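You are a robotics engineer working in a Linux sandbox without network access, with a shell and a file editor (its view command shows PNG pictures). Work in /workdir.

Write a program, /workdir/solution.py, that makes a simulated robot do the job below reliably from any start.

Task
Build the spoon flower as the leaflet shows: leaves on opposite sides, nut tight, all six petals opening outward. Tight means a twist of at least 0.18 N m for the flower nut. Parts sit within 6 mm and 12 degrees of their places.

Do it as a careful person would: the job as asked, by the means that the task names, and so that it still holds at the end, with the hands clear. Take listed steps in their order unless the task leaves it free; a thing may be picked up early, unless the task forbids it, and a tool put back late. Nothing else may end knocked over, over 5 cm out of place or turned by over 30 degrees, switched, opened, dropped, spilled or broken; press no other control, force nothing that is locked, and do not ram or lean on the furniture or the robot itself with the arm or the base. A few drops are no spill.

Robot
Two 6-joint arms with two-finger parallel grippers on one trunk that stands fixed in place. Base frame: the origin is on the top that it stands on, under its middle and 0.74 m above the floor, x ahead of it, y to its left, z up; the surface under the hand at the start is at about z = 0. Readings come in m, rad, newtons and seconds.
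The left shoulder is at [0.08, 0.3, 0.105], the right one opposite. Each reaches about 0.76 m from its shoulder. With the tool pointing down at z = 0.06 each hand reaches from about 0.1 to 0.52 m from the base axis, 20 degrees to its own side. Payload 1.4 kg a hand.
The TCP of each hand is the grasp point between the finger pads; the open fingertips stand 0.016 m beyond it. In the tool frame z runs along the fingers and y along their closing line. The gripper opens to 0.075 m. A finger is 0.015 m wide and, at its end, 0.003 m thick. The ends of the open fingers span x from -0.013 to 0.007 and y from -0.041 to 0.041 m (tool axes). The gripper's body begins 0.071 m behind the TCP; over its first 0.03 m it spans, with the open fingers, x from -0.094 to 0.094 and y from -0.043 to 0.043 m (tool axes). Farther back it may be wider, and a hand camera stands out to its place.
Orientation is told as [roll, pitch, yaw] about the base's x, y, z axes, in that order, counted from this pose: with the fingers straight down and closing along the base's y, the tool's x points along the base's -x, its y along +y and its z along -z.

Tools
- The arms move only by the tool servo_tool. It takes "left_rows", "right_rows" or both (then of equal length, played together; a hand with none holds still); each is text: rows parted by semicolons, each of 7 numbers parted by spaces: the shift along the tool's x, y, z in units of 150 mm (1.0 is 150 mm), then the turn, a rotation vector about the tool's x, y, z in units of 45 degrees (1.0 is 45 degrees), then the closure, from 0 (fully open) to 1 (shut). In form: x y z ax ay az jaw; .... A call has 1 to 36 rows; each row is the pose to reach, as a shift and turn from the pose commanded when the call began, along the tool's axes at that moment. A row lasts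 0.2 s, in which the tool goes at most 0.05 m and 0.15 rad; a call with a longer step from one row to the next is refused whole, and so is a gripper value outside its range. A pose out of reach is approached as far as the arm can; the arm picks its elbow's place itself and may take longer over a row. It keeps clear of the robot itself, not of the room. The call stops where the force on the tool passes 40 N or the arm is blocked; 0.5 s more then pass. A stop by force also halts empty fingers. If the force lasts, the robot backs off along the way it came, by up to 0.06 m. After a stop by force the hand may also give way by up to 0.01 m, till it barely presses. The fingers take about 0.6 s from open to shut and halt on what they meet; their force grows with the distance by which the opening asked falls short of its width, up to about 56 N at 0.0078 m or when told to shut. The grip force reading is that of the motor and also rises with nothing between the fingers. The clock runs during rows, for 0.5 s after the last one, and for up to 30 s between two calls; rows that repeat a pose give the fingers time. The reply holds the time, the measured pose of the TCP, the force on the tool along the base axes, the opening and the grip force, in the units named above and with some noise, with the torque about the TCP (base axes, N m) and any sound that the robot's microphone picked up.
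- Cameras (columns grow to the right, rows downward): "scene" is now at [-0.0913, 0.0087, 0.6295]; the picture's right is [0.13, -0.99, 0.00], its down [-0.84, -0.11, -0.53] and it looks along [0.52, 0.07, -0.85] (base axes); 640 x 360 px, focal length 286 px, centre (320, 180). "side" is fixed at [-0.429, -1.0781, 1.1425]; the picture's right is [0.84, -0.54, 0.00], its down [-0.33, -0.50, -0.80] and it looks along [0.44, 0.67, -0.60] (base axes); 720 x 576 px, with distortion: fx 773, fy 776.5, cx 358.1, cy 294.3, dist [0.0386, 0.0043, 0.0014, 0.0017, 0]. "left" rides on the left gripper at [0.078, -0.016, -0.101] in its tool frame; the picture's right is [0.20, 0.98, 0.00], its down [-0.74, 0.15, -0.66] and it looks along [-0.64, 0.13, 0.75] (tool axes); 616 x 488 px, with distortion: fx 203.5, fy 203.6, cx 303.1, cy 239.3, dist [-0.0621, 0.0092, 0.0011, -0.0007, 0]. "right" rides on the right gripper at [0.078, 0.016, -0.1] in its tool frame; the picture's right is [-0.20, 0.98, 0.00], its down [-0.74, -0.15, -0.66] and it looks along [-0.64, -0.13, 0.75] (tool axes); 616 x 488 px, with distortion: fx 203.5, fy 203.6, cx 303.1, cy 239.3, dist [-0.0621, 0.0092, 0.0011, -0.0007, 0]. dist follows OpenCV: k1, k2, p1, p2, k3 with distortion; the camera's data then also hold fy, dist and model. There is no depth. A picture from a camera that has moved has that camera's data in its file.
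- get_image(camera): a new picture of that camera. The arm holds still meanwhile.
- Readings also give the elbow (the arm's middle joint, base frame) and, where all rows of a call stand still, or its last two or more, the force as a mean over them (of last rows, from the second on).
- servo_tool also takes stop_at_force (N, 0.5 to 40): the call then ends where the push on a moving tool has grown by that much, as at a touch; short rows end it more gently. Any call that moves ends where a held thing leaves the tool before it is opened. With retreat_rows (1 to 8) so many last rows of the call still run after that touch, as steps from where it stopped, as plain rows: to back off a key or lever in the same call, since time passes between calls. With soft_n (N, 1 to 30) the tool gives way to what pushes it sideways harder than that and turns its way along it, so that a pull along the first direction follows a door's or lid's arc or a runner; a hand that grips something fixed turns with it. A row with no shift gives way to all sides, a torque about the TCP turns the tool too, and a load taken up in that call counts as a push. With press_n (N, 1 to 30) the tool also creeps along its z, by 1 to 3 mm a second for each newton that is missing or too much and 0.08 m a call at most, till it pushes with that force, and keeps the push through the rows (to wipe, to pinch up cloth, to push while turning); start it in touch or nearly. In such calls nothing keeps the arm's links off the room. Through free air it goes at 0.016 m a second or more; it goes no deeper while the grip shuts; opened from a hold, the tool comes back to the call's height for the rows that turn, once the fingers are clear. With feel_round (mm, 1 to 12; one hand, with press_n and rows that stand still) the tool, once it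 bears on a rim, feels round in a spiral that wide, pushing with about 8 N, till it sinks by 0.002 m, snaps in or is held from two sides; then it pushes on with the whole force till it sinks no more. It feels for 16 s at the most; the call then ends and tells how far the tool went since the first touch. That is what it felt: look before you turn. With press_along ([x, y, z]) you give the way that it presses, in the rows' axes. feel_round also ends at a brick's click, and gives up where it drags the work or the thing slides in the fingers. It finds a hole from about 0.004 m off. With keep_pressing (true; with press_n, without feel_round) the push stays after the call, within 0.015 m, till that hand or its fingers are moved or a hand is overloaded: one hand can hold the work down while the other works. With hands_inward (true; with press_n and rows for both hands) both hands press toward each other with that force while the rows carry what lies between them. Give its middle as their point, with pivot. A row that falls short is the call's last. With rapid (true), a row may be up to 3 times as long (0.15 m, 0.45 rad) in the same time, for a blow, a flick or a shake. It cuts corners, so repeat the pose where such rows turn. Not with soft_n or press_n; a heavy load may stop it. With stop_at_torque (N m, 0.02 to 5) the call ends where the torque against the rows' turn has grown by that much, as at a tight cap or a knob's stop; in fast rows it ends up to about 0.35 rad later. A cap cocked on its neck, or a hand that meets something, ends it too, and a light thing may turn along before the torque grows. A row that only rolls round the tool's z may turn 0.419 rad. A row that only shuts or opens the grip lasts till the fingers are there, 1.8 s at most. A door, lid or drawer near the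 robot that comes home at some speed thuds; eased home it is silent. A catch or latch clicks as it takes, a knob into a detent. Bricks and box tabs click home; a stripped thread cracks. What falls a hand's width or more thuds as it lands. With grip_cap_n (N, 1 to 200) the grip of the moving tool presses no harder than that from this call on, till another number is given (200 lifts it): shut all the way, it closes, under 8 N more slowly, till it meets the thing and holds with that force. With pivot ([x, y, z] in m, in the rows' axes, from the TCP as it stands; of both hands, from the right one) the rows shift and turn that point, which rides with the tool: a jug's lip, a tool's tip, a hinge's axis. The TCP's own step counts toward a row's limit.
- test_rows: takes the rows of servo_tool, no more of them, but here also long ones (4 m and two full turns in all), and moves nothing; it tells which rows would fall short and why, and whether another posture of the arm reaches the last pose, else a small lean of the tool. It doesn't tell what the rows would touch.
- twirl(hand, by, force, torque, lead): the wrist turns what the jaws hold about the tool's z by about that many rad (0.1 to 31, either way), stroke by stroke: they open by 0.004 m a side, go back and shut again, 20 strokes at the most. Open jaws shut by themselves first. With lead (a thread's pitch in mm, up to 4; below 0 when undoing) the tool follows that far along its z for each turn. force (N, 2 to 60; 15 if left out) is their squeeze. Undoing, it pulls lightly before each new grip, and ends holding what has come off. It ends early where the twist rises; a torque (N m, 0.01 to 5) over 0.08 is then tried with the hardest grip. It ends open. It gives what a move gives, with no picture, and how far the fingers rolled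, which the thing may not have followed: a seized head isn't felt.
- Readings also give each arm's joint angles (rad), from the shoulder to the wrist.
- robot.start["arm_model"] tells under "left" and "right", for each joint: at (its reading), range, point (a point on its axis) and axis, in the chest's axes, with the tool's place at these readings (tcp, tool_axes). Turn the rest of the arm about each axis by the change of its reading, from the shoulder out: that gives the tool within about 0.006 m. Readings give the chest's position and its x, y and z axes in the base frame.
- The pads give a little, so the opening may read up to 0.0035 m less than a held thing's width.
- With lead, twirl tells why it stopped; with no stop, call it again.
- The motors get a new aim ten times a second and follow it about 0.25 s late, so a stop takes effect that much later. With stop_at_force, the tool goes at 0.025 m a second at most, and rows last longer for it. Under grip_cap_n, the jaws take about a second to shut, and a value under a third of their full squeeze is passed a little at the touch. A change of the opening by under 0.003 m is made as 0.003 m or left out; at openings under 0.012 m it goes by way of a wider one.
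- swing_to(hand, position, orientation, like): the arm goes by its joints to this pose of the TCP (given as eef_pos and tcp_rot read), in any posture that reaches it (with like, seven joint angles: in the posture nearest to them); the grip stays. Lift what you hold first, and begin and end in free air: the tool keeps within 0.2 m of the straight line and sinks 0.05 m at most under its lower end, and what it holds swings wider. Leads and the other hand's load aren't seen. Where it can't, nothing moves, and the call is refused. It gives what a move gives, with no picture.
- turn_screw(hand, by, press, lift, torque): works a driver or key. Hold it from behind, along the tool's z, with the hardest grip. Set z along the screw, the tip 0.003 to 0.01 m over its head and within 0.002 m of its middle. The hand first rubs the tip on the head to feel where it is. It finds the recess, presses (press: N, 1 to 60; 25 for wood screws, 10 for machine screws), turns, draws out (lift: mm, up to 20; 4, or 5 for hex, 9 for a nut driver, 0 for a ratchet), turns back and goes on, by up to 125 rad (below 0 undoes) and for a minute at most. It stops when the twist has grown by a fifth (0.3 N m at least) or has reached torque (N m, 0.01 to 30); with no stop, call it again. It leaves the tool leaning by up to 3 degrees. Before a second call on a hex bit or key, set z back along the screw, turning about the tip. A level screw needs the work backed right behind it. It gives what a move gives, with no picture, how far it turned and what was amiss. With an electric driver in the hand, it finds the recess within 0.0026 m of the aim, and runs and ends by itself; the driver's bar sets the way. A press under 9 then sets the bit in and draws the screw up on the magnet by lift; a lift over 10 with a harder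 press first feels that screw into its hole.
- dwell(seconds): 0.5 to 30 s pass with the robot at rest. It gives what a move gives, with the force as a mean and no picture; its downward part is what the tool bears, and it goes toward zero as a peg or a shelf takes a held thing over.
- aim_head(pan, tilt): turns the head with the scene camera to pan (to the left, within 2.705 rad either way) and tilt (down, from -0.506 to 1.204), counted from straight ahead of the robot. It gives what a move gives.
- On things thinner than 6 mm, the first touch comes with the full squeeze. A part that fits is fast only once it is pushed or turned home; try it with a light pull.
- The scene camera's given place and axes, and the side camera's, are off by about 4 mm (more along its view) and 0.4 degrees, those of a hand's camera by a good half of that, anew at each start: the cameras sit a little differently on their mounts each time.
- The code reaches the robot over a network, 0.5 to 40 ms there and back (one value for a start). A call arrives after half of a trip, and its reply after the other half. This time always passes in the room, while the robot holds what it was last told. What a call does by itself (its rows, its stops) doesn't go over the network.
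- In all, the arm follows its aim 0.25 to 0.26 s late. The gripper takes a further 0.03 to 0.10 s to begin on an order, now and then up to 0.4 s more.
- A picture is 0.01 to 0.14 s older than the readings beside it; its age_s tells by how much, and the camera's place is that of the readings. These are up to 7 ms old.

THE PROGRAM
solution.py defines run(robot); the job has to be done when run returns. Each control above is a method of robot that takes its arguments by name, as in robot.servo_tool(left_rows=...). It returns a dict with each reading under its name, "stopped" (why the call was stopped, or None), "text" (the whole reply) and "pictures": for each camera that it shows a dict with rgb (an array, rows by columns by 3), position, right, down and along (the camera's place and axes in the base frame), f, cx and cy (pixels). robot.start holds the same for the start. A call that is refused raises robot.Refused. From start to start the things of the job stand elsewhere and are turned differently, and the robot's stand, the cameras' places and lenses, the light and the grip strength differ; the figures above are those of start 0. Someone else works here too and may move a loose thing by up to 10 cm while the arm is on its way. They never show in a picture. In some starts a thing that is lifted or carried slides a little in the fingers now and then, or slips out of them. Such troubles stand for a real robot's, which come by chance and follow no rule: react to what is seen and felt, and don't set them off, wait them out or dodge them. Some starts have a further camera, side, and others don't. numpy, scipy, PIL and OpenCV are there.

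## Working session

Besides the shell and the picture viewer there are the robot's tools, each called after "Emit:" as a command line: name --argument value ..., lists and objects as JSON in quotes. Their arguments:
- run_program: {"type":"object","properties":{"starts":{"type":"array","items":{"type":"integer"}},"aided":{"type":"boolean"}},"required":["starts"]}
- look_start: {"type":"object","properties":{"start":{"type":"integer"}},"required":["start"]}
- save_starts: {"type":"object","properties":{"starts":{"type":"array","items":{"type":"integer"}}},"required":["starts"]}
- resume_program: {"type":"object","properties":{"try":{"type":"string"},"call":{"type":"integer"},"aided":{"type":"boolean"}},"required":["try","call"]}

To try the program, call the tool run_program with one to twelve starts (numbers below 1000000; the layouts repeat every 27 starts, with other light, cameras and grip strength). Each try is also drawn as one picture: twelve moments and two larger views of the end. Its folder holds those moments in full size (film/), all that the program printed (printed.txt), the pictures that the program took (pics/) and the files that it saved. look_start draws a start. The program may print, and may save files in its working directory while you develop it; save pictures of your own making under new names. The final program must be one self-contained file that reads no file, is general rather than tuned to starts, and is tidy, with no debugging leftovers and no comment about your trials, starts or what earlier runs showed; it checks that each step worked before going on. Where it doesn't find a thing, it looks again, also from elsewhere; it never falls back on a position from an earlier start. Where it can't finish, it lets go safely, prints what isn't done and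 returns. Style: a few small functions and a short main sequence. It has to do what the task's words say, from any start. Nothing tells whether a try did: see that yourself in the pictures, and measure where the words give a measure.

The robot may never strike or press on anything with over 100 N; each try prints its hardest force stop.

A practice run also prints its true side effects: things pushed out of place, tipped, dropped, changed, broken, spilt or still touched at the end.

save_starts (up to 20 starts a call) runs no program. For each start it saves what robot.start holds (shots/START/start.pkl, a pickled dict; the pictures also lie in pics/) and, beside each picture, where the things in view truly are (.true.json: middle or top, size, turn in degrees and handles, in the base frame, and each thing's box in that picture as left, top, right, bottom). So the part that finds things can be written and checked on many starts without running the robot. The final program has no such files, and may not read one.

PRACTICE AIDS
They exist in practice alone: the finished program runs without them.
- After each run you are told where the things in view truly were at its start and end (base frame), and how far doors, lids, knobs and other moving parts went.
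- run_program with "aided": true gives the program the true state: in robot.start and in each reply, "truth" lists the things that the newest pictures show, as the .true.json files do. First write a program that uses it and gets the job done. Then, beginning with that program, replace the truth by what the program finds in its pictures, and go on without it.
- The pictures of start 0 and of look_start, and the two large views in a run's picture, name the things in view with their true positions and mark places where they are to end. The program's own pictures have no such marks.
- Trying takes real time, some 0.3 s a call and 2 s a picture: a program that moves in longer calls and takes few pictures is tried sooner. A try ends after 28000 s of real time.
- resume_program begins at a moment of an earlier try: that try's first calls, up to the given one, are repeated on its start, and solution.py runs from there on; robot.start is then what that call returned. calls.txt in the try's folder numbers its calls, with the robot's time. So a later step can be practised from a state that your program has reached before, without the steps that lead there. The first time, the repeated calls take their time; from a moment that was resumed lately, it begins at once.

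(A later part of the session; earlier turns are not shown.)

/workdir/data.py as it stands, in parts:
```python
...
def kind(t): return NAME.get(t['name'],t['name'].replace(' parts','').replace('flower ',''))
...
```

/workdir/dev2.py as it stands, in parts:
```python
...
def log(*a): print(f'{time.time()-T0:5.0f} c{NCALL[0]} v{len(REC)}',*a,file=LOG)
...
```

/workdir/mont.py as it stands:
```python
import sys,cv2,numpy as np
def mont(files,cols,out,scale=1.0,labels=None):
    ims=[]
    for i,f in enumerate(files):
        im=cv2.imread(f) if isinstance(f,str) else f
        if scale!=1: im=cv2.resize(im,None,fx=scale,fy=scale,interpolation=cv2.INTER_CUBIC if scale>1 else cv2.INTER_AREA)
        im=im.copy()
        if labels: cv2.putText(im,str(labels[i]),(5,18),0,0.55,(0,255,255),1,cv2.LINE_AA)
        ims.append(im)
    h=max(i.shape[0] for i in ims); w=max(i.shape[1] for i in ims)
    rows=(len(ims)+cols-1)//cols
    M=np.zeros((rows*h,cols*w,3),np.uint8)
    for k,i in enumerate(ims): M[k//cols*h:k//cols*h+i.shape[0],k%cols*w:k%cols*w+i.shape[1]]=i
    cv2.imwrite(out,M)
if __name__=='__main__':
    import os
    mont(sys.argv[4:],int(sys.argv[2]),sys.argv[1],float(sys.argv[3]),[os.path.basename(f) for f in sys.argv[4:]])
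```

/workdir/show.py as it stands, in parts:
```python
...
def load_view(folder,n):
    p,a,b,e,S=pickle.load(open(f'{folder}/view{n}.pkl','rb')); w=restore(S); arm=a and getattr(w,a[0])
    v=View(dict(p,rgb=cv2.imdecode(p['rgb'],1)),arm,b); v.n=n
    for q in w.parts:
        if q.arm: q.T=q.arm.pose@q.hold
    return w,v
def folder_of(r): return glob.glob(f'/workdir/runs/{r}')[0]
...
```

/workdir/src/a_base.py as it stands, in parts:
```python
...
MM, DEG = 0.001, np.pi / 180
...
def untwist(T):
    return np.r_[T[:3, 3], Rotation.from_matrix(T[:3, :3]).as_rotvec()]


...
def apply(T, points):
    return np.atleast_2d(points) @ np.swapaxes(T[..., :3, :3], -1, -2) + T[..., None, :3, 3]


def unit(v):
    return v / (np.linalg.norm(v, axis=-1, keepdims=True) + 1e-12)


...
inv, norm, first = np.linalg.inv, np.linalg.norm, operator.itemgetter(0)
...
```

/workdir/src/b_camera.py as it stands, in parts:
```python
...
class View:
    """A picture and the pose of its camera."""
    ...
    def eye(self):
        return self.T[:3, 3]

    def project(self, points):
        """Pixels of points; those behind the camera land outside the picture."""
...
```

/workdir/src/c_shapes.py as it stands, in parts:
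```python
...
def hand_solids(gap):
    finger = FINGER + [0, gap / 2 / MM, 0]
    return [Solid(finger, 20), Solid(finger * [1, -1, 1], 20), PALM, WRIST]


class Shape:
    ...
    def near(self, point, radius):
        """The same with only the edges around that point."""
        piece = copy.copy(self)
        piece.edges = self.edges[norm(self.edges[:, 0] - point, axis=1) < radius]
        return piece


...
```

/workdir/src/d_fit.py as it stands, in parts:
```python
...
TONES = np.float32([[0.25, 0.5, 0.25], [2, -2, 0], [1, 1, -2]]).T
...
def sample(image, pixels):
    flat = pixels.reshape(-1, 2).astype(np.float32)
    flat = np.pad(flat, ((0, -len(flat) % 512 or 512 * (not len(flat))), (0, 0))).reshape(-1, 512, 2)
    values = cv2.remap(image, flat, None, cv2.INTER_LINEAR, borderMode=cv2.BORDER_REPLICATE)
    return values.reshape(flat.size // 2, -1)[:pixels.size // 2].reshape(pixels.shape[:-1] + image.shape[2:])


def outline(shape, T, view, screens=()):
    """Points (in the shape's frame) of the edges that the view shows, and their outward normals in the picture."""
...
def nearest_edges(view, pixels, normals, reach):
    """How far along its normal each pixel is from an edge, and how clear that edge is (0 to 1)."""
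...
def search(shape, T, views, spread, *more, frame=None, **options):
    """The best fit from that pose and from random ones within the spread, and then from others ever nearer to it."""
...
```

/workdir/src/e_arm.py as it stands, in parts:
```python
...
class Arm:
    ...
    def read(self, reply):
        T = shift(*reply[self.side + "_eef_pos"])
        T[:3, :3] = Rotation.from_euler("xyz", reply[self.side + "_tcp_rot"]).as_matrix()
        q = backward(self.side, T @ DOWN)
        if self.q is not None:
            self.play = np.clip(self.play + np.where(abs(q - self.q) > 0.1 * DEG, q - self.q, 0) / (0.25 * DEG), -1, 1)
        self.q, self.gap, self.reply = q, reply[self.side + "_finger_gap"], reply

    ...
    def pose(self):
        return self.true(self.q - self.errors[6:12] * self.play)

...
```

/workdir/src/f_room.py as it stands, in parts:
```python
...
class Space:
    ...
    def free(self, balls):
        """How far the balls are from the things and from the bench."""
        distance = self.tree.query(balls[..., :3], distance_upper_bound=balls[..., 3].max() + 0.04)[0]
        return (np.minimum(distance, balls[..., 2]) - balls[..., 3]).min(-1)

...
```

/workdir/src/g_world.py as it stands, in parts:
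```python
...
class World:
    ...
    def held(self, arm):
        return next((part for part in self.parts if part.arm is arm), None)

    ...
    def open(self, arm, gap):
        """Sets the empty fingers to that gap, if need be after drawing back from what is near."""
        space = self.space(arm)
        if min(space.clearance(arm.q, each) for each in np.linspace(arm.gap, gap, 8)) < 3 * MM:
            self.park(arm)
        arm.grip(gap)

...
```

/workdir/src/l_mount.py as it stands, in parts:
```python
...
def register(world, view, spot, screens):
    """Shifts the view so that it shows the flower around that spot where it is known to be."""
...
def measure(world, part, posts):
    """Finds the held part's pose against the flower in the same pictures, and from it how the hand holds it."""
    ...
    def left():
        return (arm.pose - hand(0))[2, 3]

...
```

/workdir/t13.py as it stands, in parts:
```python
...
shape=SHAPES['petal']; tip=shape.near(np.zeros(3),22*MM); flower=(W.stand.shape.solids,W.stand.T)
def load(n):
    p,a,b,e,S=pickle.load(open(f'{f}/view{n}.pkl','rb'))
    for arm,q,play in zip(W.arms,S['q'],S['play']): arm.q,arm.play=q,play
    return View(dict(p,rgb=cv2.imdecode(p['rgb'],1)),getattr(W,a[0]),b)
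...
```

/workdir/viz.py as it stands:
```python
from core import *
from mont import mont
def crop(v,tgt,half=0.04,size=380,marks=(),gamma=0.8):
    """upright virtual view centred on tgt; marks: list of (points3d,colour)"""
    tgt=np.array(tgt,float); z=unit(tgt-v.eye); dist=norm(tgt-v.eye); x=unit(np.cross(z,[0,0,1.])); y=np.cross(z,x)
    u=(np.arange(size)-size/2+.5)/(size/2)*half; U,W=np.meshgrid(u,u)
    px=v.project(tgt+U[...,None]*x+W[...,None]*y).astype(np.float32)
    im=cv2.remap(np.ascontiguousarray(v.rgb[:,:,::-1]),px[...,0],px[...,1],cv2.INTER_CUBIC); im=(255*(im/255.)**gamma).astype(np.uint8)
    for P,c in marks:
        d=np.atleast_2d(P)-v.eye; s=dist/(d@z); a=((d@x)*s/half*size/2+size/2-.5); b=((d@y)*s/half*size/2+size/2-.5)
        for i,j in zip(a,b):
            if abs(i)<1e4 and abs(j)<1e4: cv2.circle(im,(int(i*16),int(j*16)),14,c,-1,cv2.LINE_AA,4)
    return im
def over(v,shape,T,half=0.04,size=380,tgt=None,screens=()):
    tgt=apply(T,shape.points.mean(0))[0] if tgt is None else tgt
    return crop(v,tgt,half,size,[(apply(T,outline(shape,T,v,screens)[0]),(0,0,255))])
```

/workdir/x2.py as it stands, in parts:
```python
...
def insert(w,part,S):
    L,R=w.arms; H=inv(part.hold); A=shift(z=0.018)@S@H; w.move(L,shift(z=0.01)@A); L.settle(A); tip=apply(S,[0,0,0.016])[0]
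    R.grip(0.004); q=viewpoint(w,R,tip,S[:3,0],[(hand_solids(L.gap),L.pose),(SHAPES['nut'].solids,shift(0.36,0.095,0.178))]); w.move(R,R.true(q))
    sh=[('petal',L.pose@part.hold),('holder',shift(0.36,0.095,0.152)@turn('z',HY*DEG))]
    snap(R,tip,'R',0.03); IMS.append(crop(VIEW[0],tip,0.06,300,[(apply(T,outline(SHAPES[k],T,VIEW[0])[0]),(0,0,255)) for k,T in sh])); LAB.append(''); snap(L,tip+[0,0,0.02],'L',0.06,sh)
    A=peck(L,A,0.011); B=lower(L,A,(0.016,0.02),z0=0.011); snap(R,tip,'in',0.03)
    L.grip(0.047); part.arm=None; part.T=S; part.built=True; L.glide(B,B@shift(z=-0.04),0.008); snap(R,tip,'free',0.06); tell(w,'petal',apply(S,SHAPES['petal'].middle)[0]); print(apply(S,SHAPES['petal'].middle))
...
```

```bash
cd /workdir; cat t13.py | head -40; cat > t16.py <<'E'
"""replay one measure: t16.py RUN first [n] ; shows the views before and after registration"""
from show import *
f=folder_of(sys.argv[1]); I=[];L=[]
for n0 in map(int,sys.argv[2].split(',')):
    w,v=load_view(f,n0); V=[v]
    for n in range(n0+1,n0+(int(sys.argv[3]) if len(sys.argv)>3 else 3)):
        p,a,b,e,S=pickle.load(open(f'{f}/view{n}.pkl','rb')); arm=getattr(w,a[0]); keep=arm.play,arm.gap; arm.play,arm.gap=a[1:]; V.append(View(dict(p,rgb=cv2.imdecode(p['rgb'],1)),arm,b)); arm.play,arm.gap=keep
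    part=w.held(w.left); it=iter(V); w.look=lambda a:next(it); w.follow=lambda *a:0; T0=w.left.pose@part.hold; E=[x.eye.copy() for x in V]
    try: T=measure(w,part,[w.right.pose]*(len(V)-1))
    except Failed as e: print(e); T=w.left.pose@part.hold
    print(n0,untwist(inv(w.stand.T)@T)[:3]/MM,'r',norm((inv(w.stand.T)@T)[:2,3])/MM,'view shifts',[((x.eye-e)/MM).round(1) for x,e in zip(V,E)])
    for k,v in enumerate(V):
        c=T[:3,3]; scr=[(hand_solids(w.left.gap),w.left.pose)]
        I.append(crop(v,c,0.03,400)); L.append(f'{n0+k} {v.arm.side} {norm(v.eye-c):.2f}')
        I.append(crop(v,c,0.03,400,[(apply(T,outline(part.shape,T,v,scr+[(w.stand.shape.solids,w.stand.T)])[0]),(0,0,255)),(apply(w.stand.T,outline(w.stand.shape,w.stand.T,v,scr+[(part.shape.solids,T)])[0]),(0,255,0))])); L.append('')
mont(I[0::2]+I[1::2],len(I)//2 if len(I)<9 else 3,'/workdir/v/a.png',1,L[0::2]+L[1::2])
E
sed -i 's/distance_upper_bound=balls\[..., 3\].max() + 0.04/distance_upper_bound=balls[..., 3].max(initial=0) + 0.04/' src/f_room.py; OMP_NUM_THREADS=1 python3 t16.py 050_start25 349
```

```text
"""replay the measures of run 046 with the present shapes"""
from show import *
U=np.repeat([MM,DEG],3); f=folder_of('046_start25'); W=restore('runs/045_start25/ready.pkl'); hold0=W.held(W.left).hold; rim=rim_of(W,'petal',W.seat(8)); I=[];L=[]
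shape=SHAPES['petal']; tip=shape.near(np.zeros(3),22*MM); flower=(W.stand.shape.solids,W.stand.T)
def load(n):
    p,a,b,e,S=pickle.load(open(f'{f}/view{n}.pkl','rb'))
    for arm,q,play in zip(W.arms,S['q'],S['play']): arm.q,arm.play=q,play
    return View(dict(p,rgb=cv2.imdecode(p['rgb'],1)),getattr(W,a[0]),b)
hold=hold0
for n in range(0,70,2):
    V=[load(n),load(n+1)]; left=W.left; pad,T,hand=left.pose@PAD,left.pose@hold,(hand_solids(left.gap),left.pose)
    seen=[register(W,v,T[:3,3],[hand,(shape.solids,T)]) for v in V]
    T1,m1=fit(shape,T,V,np.array([2,2,2,2,3,2])*U,(5,4,3,2,2,1.5,1.5),[hand,flower],loose=0.25*MM,frame=pad)
    T2=shift(*(T1-T)[:3,3])@T
    T2,m2=fit(tip,T2,V,np.array([1,1,1,.01,.01,.01])*U,(2,2,1.5,1.5),[hand,flower],loose=0.1*MM)
    print(n,'hover' if n%4==0 else 'down ','enc',untwist(inv(rim)@T)[:3]/MM,'all',(untwist(inv(rim)@T1)/U).round(1),'tip',untwist(inv(rim)@T2)[:3]/MM,'tip-enc',(inv(rim)@T2-inv(rim)@T)[:3,3]/MM,np.array(seen+[m1.mean(),m2.mean()]))
    if n in(0,2,42,66,20,62):
        for v in V: I.append(crop(v,rim[:3,3]+[0,0,.005],0.018,300,[(apply(W.stand.T,outline(W.stand.shape,W.stand.T,v,[(shape.solids,T2)])[0]),(0,255,0)),(apply(T2,outline(shape,T2,v,[flower])[0]),(0,0,255))])); L.append(str(n))
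mont(I,4,'v/a.png',1,L)
349 [-12.39 -17.72 173.89] r 21.624100666699714 view shifts [array([0.8, 1.2, 0.3]), array([ 2.1, -0.7,  0.3]), array([0.1, 0.6, 0. ])]
```

View /workdir/v/a.png

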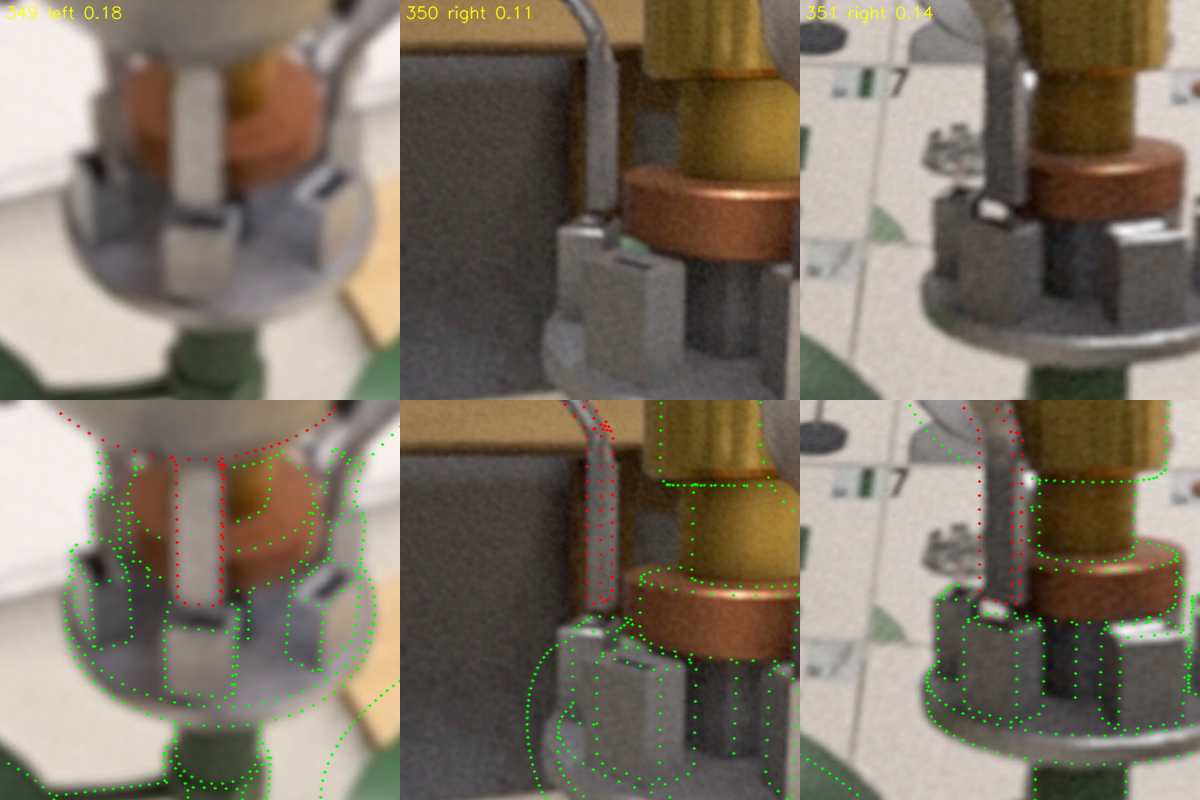

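```bash
cd /workdir; cat > t17.py <<'E'
"""registration landscape of a view"""
from show import *
f=folder_of(sys.argv[1]); I=[];L=[]
for n in map(int,sys.argv[2].split(',')):
    w,v=load_view(f,n); part=w.held(w.left); T=w.left.pose@part.hold; scr=[(hand_solids(w.left.gap),w.left.pose),(part.shape.solids,T)]; st=w.stand
    c=T[:3,3]; z=unit(c-v.eye); x=unit(np.cross(z,[0,0,1.])); y=np.cross(z,x)
    piece=st.shape.near(apply(inv(st.T),c)[0],0.05); P,N=outline(piece,st.T,v,scr); P=apply(st.T,P)
    G=np.arange(-5,5.1,0.25); M=np.zeros((len(G),len(G)))
    for i,b in enumerate(G):
        for j,a in enumerate(G):
            miss,clear=nearest_edges(v,v.project(P+(a*x+b*y)*MM),N,1.5); M[i,j]=(clear*np.exp(-0.5*(miss/0.6)**2)).mean()
    pk=np.argwhere(M==ndimage.maximum_filter(M,5)); pk=sorted(pk,key=lambda p:-M[tuple(p)])[:4]; print(n,len(P),[(float(G[j]),float(G[i]),round(float(M[i,j]),2)) for i,j in pk])
    I.append(crop(v,c,0.045,400,[(P,(0,255,0))])); L.append(str(n)); I.append(cv2.resize(cv2.applyColorMap(np.uint8((M*500).clip(0,255)),cv2.COLORMAP_JET),(400,400))); L.append('')
mont(I[0::2]+I[1::2],len(I)//2,'/workdir/v/a.png',1,L[0::2]+L[1::2])
E
OMP_NUM_THREADS=1 python3 t17.py 050_start25 349,350,351
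```

```text
349 373 [(1.5, 0.75, 0.52), (1.25, 3.5, 0.34), (2.0, -3.75, 0.31), (-4.0, 1.0, 0.29)]
350 372 [(-4.25, 1.0, 0.4), (-4.0, -0.25, 0.37), (-2.25, 0.75, 0.36), (-1.25, 0.75, 0.34)]
351 465 [(1.0, 0.5, 0.41), (0.75, -1.5, 0.37), (-0.5, -3.75, 0.35), (0.5, 4.5, 0.35)]
```

View /workdir/v/a.png

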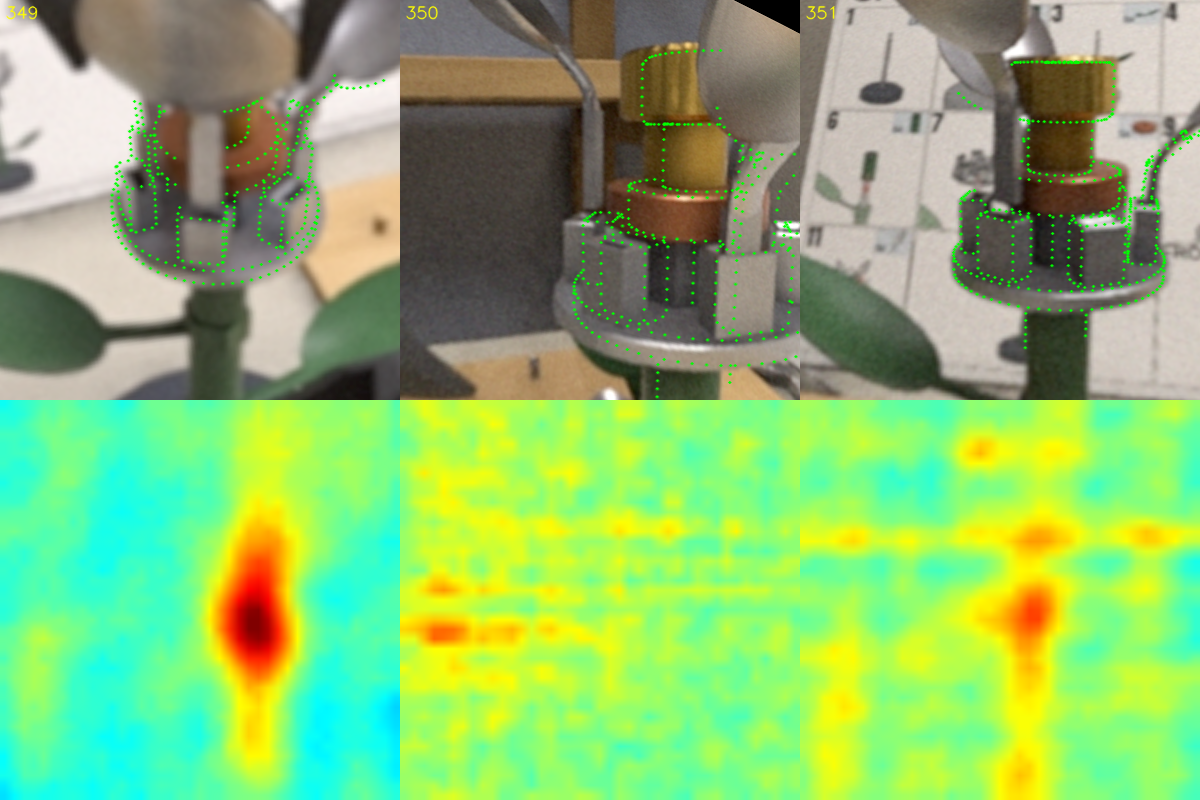

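```bash
cd /workdir; cat > /tmp/t.py <<'E'
import sys; sys.path.insert(0,'/workdir')
from show import *
for r,ns in ('050_start25',(349,350,351,5,20)),('050_start13',(5,20,290,291)),('050_start9',(5,20,150,151)),('050_start1',(5,20)):
  for n in ns:
    p,a=pickle.load(open(f'{folder_of(r)}/view{n}.pkl','rb'))[:2]; rgb=cv2.imdecode(p['rgb'],1).astype(np.float32); sm=cv2.GaussianBlur(rgb+12,(0,0),0.7)
    d=(sm[:,2:]-sm[:,:-2])/2; d=(d[2:]-d[:-2])/2**.5; d=d@TONES; m=cv2.blur(sm.mean(2),(7,7))[1:-1,1:-1]
    print(r[4:],n,a[0][0],' | '.join(f"{lo}: "+' '.join(f'{x:.2f}' for x in 1.48*np.median(abs(d[(m>lo)&(m<hi)]),0)) for lo,hi in((25,50),(50,80),(80,130),(130,200)) if ((m>lo)&(m<hi)).sum()>300))
E
OMP_NUM_THREADS=1 python3 /tmp/t.py
```

```text
start25 349 l 25: 0.40 0.49 0.43 | 50: 0.54 0.53 0.52 | 80: 0.49 0.57 0.53 | 130: 0.50 0.55 0.51
start25 350 r 25: 0.93 1.11 0.99 | 50: 0.91 1.10 0.99 | 80: 1.03 1.16 1.06 | 130: 0.89 1.09 0.95
start25 351 r 25: 0.88 1.07 0.93 | 50: 0.99 1.11 1.00 | 80: 1.03 1.13 1.04 | 130: 0.92 1.10 0.96
start25 5 r 25: 0.85 1.06 0.94 | 50: 0.92 1.09 1.00 | 80: 1.10 1.16 1.11 | 130: 1.04 1.13 1.03
start25 20 l 25: 0.83 0.64 0.69 | 50: 0.47 0.53 0.49 | 80: 0.53 0.57 0.54 | 130: 0.70 0.65 0.66
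start13 5 r 25: 0.62 0.77 0.68 | 50: 0.74 0.84 0.78 | 80: 0.85 0.87 0.85 | 130: 0.66 0.79 0.71
start13 20 l 25: 0.45 0.47 0.46 | 50: 0.47 0.51 0.48 | 80: 0.69 0.57 0.58 | 130: 0.46 0.50 0.47
start13 290 l 25: 0.44 0.47 0.44 | 50: 0.45 0.50 0.48 | 80: 0.46 0.50 0.47 | 130: 0.65 0.52 0.49
start13 291 r 25: 0.64 0.79 0.71 | 50: 0.80 0.84 0.79 | 80: 0.68 0.80 0.72 | 130: 0.70 0.79 0.71
start9 5 r 25: 0.43 0.53 0.49 | 50: 0.46 0.54 0.51 | 80: 0.46 0.52 0.48 | 130: 0.41 0.53 0.45
start9 20 l 25: 0.56 0.59 0.55 | 50: 0.57 0.62 0.58 | 80: 0.83 0.72 0.75 | 130: 0.49 0.60 0.54
start9 150 l 25: 0.53 0.59 0.54 | 50: 0.59 0.62 0.58 | 80: 0.92 0.68 0.68 | 130: 0.55 0.60 0.54
start9 151 r 25: 0.48 0.55 0.50 | 50: 0.65 0.57 0.57 | 80: 0.43 0.52 0.47 | 130: 0.44 0.52 0.47
start1 5 r 25: 0.58 0.64 0.60 | 50: 0.60 0.67 0.64 | 80: 0.59 0.67 0.64 | 130: 0.48 0.61 0.54
start1 20 l 25: 0.60 0.61 0.58 | 50: 0.64 0.63 0.61 | 80: 0.74 0.72 0.72 | 130: 0.57 0.64 0.59
```

```bash
cd /workdir; cat > t18.py <<'E'
"""registration score variants on measure views"""
from show import *
import re
def grain(v):
    d=np.diff(v.smooth[::2,:,:],2,axis=1)@TONES
    d=(v.smooth[:,2:]-v.smooth[:,:-2])/2; d=(d[2::3,::3]-d[:-2:3,::3])/2**.5
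    return np.median(norm(d@TONES,axis=-1))
def old(v,px,N,S):
    out=[]
    for s in S: miss,clear=nearest_edges(v,px+s,N,1.5); out.append((clear*np.exp(-0.5*(miss/0.6)**2)).mean())
    return np.array(out)
def prof(v,px,N,tan,offs=(-1.5,-.5,.5,1.5)):
    Tn=N[:,::-1]*[1,-1]
    return np.mean([sample(v.smooth,px[...,None,:]+t*Tn[:,None]+np.array(offs)[:,None]*N[:,None]) for t in tan],0)
def make(tan,floor,k,peak):
    def f(v,px,N,S):
        strip=prof(v,px[None]+S[:,None],N,tan,(-2,-1,0,1,2)); m=strip.mean((-1,-2)); d=norm((strip[...,2:,:]-strip[...,:-2,:])/2/strip.mean(-2,keepdims=True)@TONES,axis=-1)
        s=d[...,1]; t2=floor**2+(k*v.g/m)**2; met=s**2/(s**2+t2) if peak<2 else s**4/(s**4+t2**2)
        if peak: met=met*np.clip(s/d.max(-1),0,1)**4
        return met.mean(-1)
    return f
VAR={'old':old,'t0':make((0,),.04,0,1),'t1':make((-1.5,0,1.5),.04,0,1),'n2':make((-1.5,0,1.5),.03,2,1),'n3':make((-1.5,0,1.5),.03,3,1),'n2s':make((-1.5,0,1.5),.03,1.5,2),'n2np':make((-1.5,0,1.5),.04,2,0),'hi':make((-1.5,0,1.5),.08,2,1)}
R={k:[] for k in VAR}
for r in sys.argv[1:]:
    f=folder_of(r); ns=[int(re.search(r' v(\d+)',l)[1]) for l in open(f+'/log.txt') if ' measure' in l and 'FAILED' not in l][::7]
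    for n in [m for n in ns for m in(n-1,n-2)]:
        w,v=load_view(f,n); part=w.held(w.left); T=w.left.pose@part.hold; scr=[(hand_solids(w.left.gap),w.left.pose),(part.shape.solids,T)]; st=w.stand; c=T[:3,3]; v.g=grain(v)
        P,N=outline(st.shape.near(apply(inv(st.T),c)[0],0.05),st.T,v,scr); px=v.project(apply(st.T,P)); mm=v.f[0]*MM/norm(c-v.eye)
        if len(P)<5: print(n,'none'); continue
        G=np.arange(-np.ceil(6*mm),np.ceil(6*mm)+.1,0.5); S=np.stack(np.meshgrid(G,G),-1).reshape(-1,2); line=''
        k=slice(None,None,1+len(P)//200)
        for name,fn in VAR.items():
            M=fn(v,px[k],N[k],S); b=M.argmax(); far=norm(S-S[b],axis=1)>max(1.5*mm,2); z=(M[b]-M[far].max())/M.std(); R[name].append((z,M[b],M[far].max(),np.median(M)))
            if name in('old','n2','hi'): line+=f' {name} {S[b]/mm} {M[b]:.2f} z{z:.1f}'
        print(r[4:],n,v.arm.side[0],part.kind,len(P),line)
for k,x in R.items(): x=np.array(x); print(k,'z pct',np.percentile(x[:,0],[10,25,50]),'best/second/median',np.median(x[:,1:],0))
E
export OMP_NUM_THREADS=1; timeout 500 python3 t18.py 050_start25 > /tmp/a.txt 2>&1 & timeout 500 python3 t18.py 050_start13 050_start9 > /tmp/b.txt 2>&1; wait; cat /tmp/a.txt | cut -c1-150; tail -8 /tmp/b.txt
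```

```text
start25 85 r sleeve 109  old [ 0.96 -0.32] 0.59 z0.9 n2 [ 0.96 -0.32] 0.67 z1.0 hi [ 0.96 -0.32] 0.52 z0.9
start25 84 l sleeve 111  old [0.7 1.4] 0.53 z0.2 n2 [0.7 1.4] 0.63 z0.1 hi [0.7 1.4] 0.45 z0.1
start25 103 r leaf 89  old [ 4.72 -1.47] 0.63 z0.0 n2 [ 1.77 -0.29] 0.70 z0.1 hi [1.18 0.  ] 0.56 z0.3
start25 102 l leaf 87  old [-0.68  0.  ] 0.72 z0.2 n2 [-0.68  0.  ] 0.87 z0.3 hi [-0.68  0.  ] 0.68 z0.4
start25 124 r leaf 105  old [0.32 0.65] 0.58 z0.8 n2 [0.32 0.65] 0.60 z0.6 hi [0.32 0.65] 0.49 z0.5
start25 123 l leaf 89  old [-0.68  0.  ] 0.72 z0.3 n2 [-0.68 -0.34] 0.90 z0.6 hi [-0.68 -0.34] 0.76 z0.6
start25 145 r sleeve 99  old [1.68 0.  ] 0.52 z0.1 n2 [1.35 0.  ] 0.58 z0.0 hi [ 1.35 -0.34] 0.42 z0.0
start25 144 l sleeve 99  old [ 1.03 -0.34] 0.58 z0.1 n2 [ 1.03 -0.34] 0.71 z0.2 hi [ 1.03 -0.34] 0.48 z0.0
start25 255 r nut 344  old [ 2.1  -2.81] 0.38 z0.1 n2 [ 3.16 -5.26] 0.42 z1.0 hi [ 3.51 -5.26] 0.35 z1.0
start25 254 l nut 345  old [-1.07 -1.43] 0.48 z2.6 n2 [-1.07 -1.43] 0.62 z2.0 hi [-1.07 -1.43] 0.48 z1.8
start25 269 r nut 369  old [ 3.15 -5.25] 0.39 z1.3 n2 [ 3.15 -5.6 ] 0.46 z1.3 hi [ 3.15 -5.6 ] 0.39 z1.1
start25 268 l nut 358  old [-0.72 -1.44] 0.51 z2.9 n2 [-0.72 -1.8 ] 0.62 z1.6 hi [-0.72 -1.8 ] 0.50 z1.5
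Traceback (most recent call last):
  File "/workdir/t18.py", line 27, in <module>
    w,v=load_view(f,n); part=w.held(w.left); T=w.left.pose@part.hold; scr=[(hand_solids(w.left.gap),w.left.pose),(part.shape.solids,T)]; st=w.stand; c
                                                           ^^^^^^^^^
AttributeError: 'NoneType' object has no attribute 'hold'
old z pct [0.36 0.61 1.22] best/second/median [0.58 0.5  0.25]
t0 z pct [0.27 0.61 1.2 ] best/second/median [0.63 0.54 0.26]
t1 z pct [0.23 0.53 1.31] best/second/median [0.64 0.54 0.25]
n2 z pct [0.28 0.48 1.26] best/second/median [0.64 0.53 0.24]
n3 z pct [0.29 0.5  1.32] best/second/median [0.62 0.49 0.22]
n2s z pct [0.27 0.46 1.15] best/second/median [0.7  0.59 0.26]
n2np z pct [0.1  0.18 0.31] best/second/median [0.83 0.76 0.49]
hi z pct [0.25 0.57 1.44] best/second/median [0.51 0.4  0.16]
```

```bash
cd /workdir; cat > t19.py <<'E'
"""global registration shifts of measure views"""
from show import *
import re
exec(open('/workdir/t18.py').read().split("VAR=")[0].split("import re")[1])
fn=make((-1.5,0,1.5),.08,2,1)
for r in sys.argv[1:]:
    f=folder_of(r); ns=[]; last=None
    for l in open(f+'/log.txt'):
        if '  enter' in l: last=int(re.search(r' v(\d+)',l)[1])
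        if '  measure' in l and last is not None: ns+=range(last,int(re.search(r' v(\d+)',l)[1])); last=None
        if 'SURVEY' in l: ns.append(None)
    for n in ns:
        if n is None: print(r,'SURVEY'); continue
        w,v=load_view(f,n); part=w.held(w.left); T=w.left.pose@part.hold; scr=[(hand_solids(w.left.gap),w.left.pose),(part.shape.solids,T)]; st=w.stand; c=T[:3,3]; v.g=grain(v)
        P,N=outline(st.shape.near(apply(inv(st.T),c)[0],0.05),st.T,v,scr); px=v.project(apply(st.T,P)); mm=v.f[0]*MM/norm(c-v.eye)
        if len(P)<5: print(n,'none'); continue
        G=np.arange(-np.ceil(8*mm),np.ceil(8*mm)+.1,1); S=np.stack(np.meshgrid(G,G),-1).reshape(-1,2); k=slice(None,None,1+len(P)//200)
        M=fn(v,px[k],N[k],S); b=M.argmax(); far=norm(S-S[b],axis=1)>max(1.5*mm,2); p0=v.project(c); seen=register(w,v,c,scr); d=(v.project(c)-p0)/mm
        print(('\n' if v.arm is w.left else '')+f'{n}{v.arm.side[0]} {part.kind[:2]} {norm(S[b])/mm:.1f} z{(M[b]-M[far].max())/M.std():.1f}'+(f' OLD{norm(d-S[b]/mm):.1f}' if norm(d-S[b]/mm)>1 else ''),end=' | ')
E
export OMP_NUM_THREADS=1; timeout 500 python3 t19.py 050_start25 > /tmp/a.txt 2>&1 & timeout 500 python3 t19.py 050_start13 050_start9 > /tmp/b.txt 2>&1; wait; cat /tmp/a.txt; cat /tmp/b.txt
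```

```text
050_start25 SURVEY

84l sl 1.6 z0.2 OLD1.7 | 85r sl 1.4 z0.6 | 
94l le 0.7 z0.1 | 95r le 1.8 z0.9 | 
109l sl 0.0 z1.2 | 110r sl 0.9 z0.4 | 
121l le 0.7 z0.4 | 122r le 0.9 z1.3 | 
130l sl 0.7 z1.4 | 131r sl 0.0 z1.6 | 
140l sl 0.7 z0.8 | 141r sl 1.5 z0.1 | 050_start25 SURVEY

235l ho 2.2 z1.3 | 236r ho 4.6 z1.2 OLD4.2 | 
245l di 1.5 z3.4 | 246r di 4.4 z1.5 | 
254l nu 2.0 z1.9 | 255r nu 6.6 z0.8 OLD2.0 | 
293l pe 3.7 z0.8 | 294r pe 3.1 z4.0 | 295r pe 0.9 z1.5 | 
309l pe 4.9 z0.3 OLD3.4 | 310r pe 4.8 z1.8 | 311r pe 4.9 z2.2 | 
316l pe 4.2 z0.3 OLD2.1 | 317r pe 6.3 z2.4 OLD1.2 | 318r pe 6.4 z2.5 OLD1.2 | 
343l pe 1.3 z0.6 | 344r pe 6.6 z1.4 OLD4.4 | 345r pe 0.9 z1.1 | 050_start25 SURVEY

464l pe 2.0 z0.6 OLD2.1 | 465r pe 0.6 z1.1 | 466r pe 2.3 z2.6 | 
576l pe 1.8 z1.5 OLD1.7 | 577r pe 1.1 z1.3 | 578r pe 2.6 z2.3 | 050_start25 SURVEY
050_start13 SURVEY

44l sl 1.0 z0.5 | 45r sl 0.9 z0.9 | 
60l le 2.7 z0.2 OLD3.0 | 61r le 0.9 z0.5 | 
79l sl 0.7 z1.3 | 80r sl 0.7 z0.8 | 
95l le 3.5 z0.3 OLD3.8 | 96r le 0.0 z0.9 | 
104l sl 0.7 z0.4 | 105r sl 0.7 z1.1 | 
119l ho 0.7 z0.3 | 120r ho 0.9 z1.0 | 
194l di 0.0 z3.5 | 195r di 0.7 z1.8 | 
203l nu 0.7 z2.1 | 204r nu 0.0 z3.0 | 050_start13 SURVEY

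284l pe 1.3 z0.7 | 285r pe 1.6 z1.8 | 286r pe 0.7 z4.6 | 
301l pe 0.7 z1.7 | 302r pe 1.7 z2.1 | 303r pe 2.1 z3.1 | 
319l pe 0.9 z4.2 | 320r pe 0.6 z3.0 | 
342l pe 1.7 z1.5 | 343r pe 3.1 z2.3 | 344r pe 1.9 z2.9 | 
372l pe 0.9 z2.6 | 373r pe 0.0 z3.1 | 374r pe 0.0 z2.0 | 
393l pe 0.9 z0.9 | 394r pe 2.1 z1.9 | 395r pe 2.0 z2.5 | Traceback (most recent call last):
  File "/workdir/t19.py", line 9, in <module>
    if '  enter' in l: last=int(re.search(r' v(\d+)',l)[1])
                                ~~~~~~~~~~~~~~~~~~~~~~~^^^
TypeError: 'NoneType' object is not subscriptable
```

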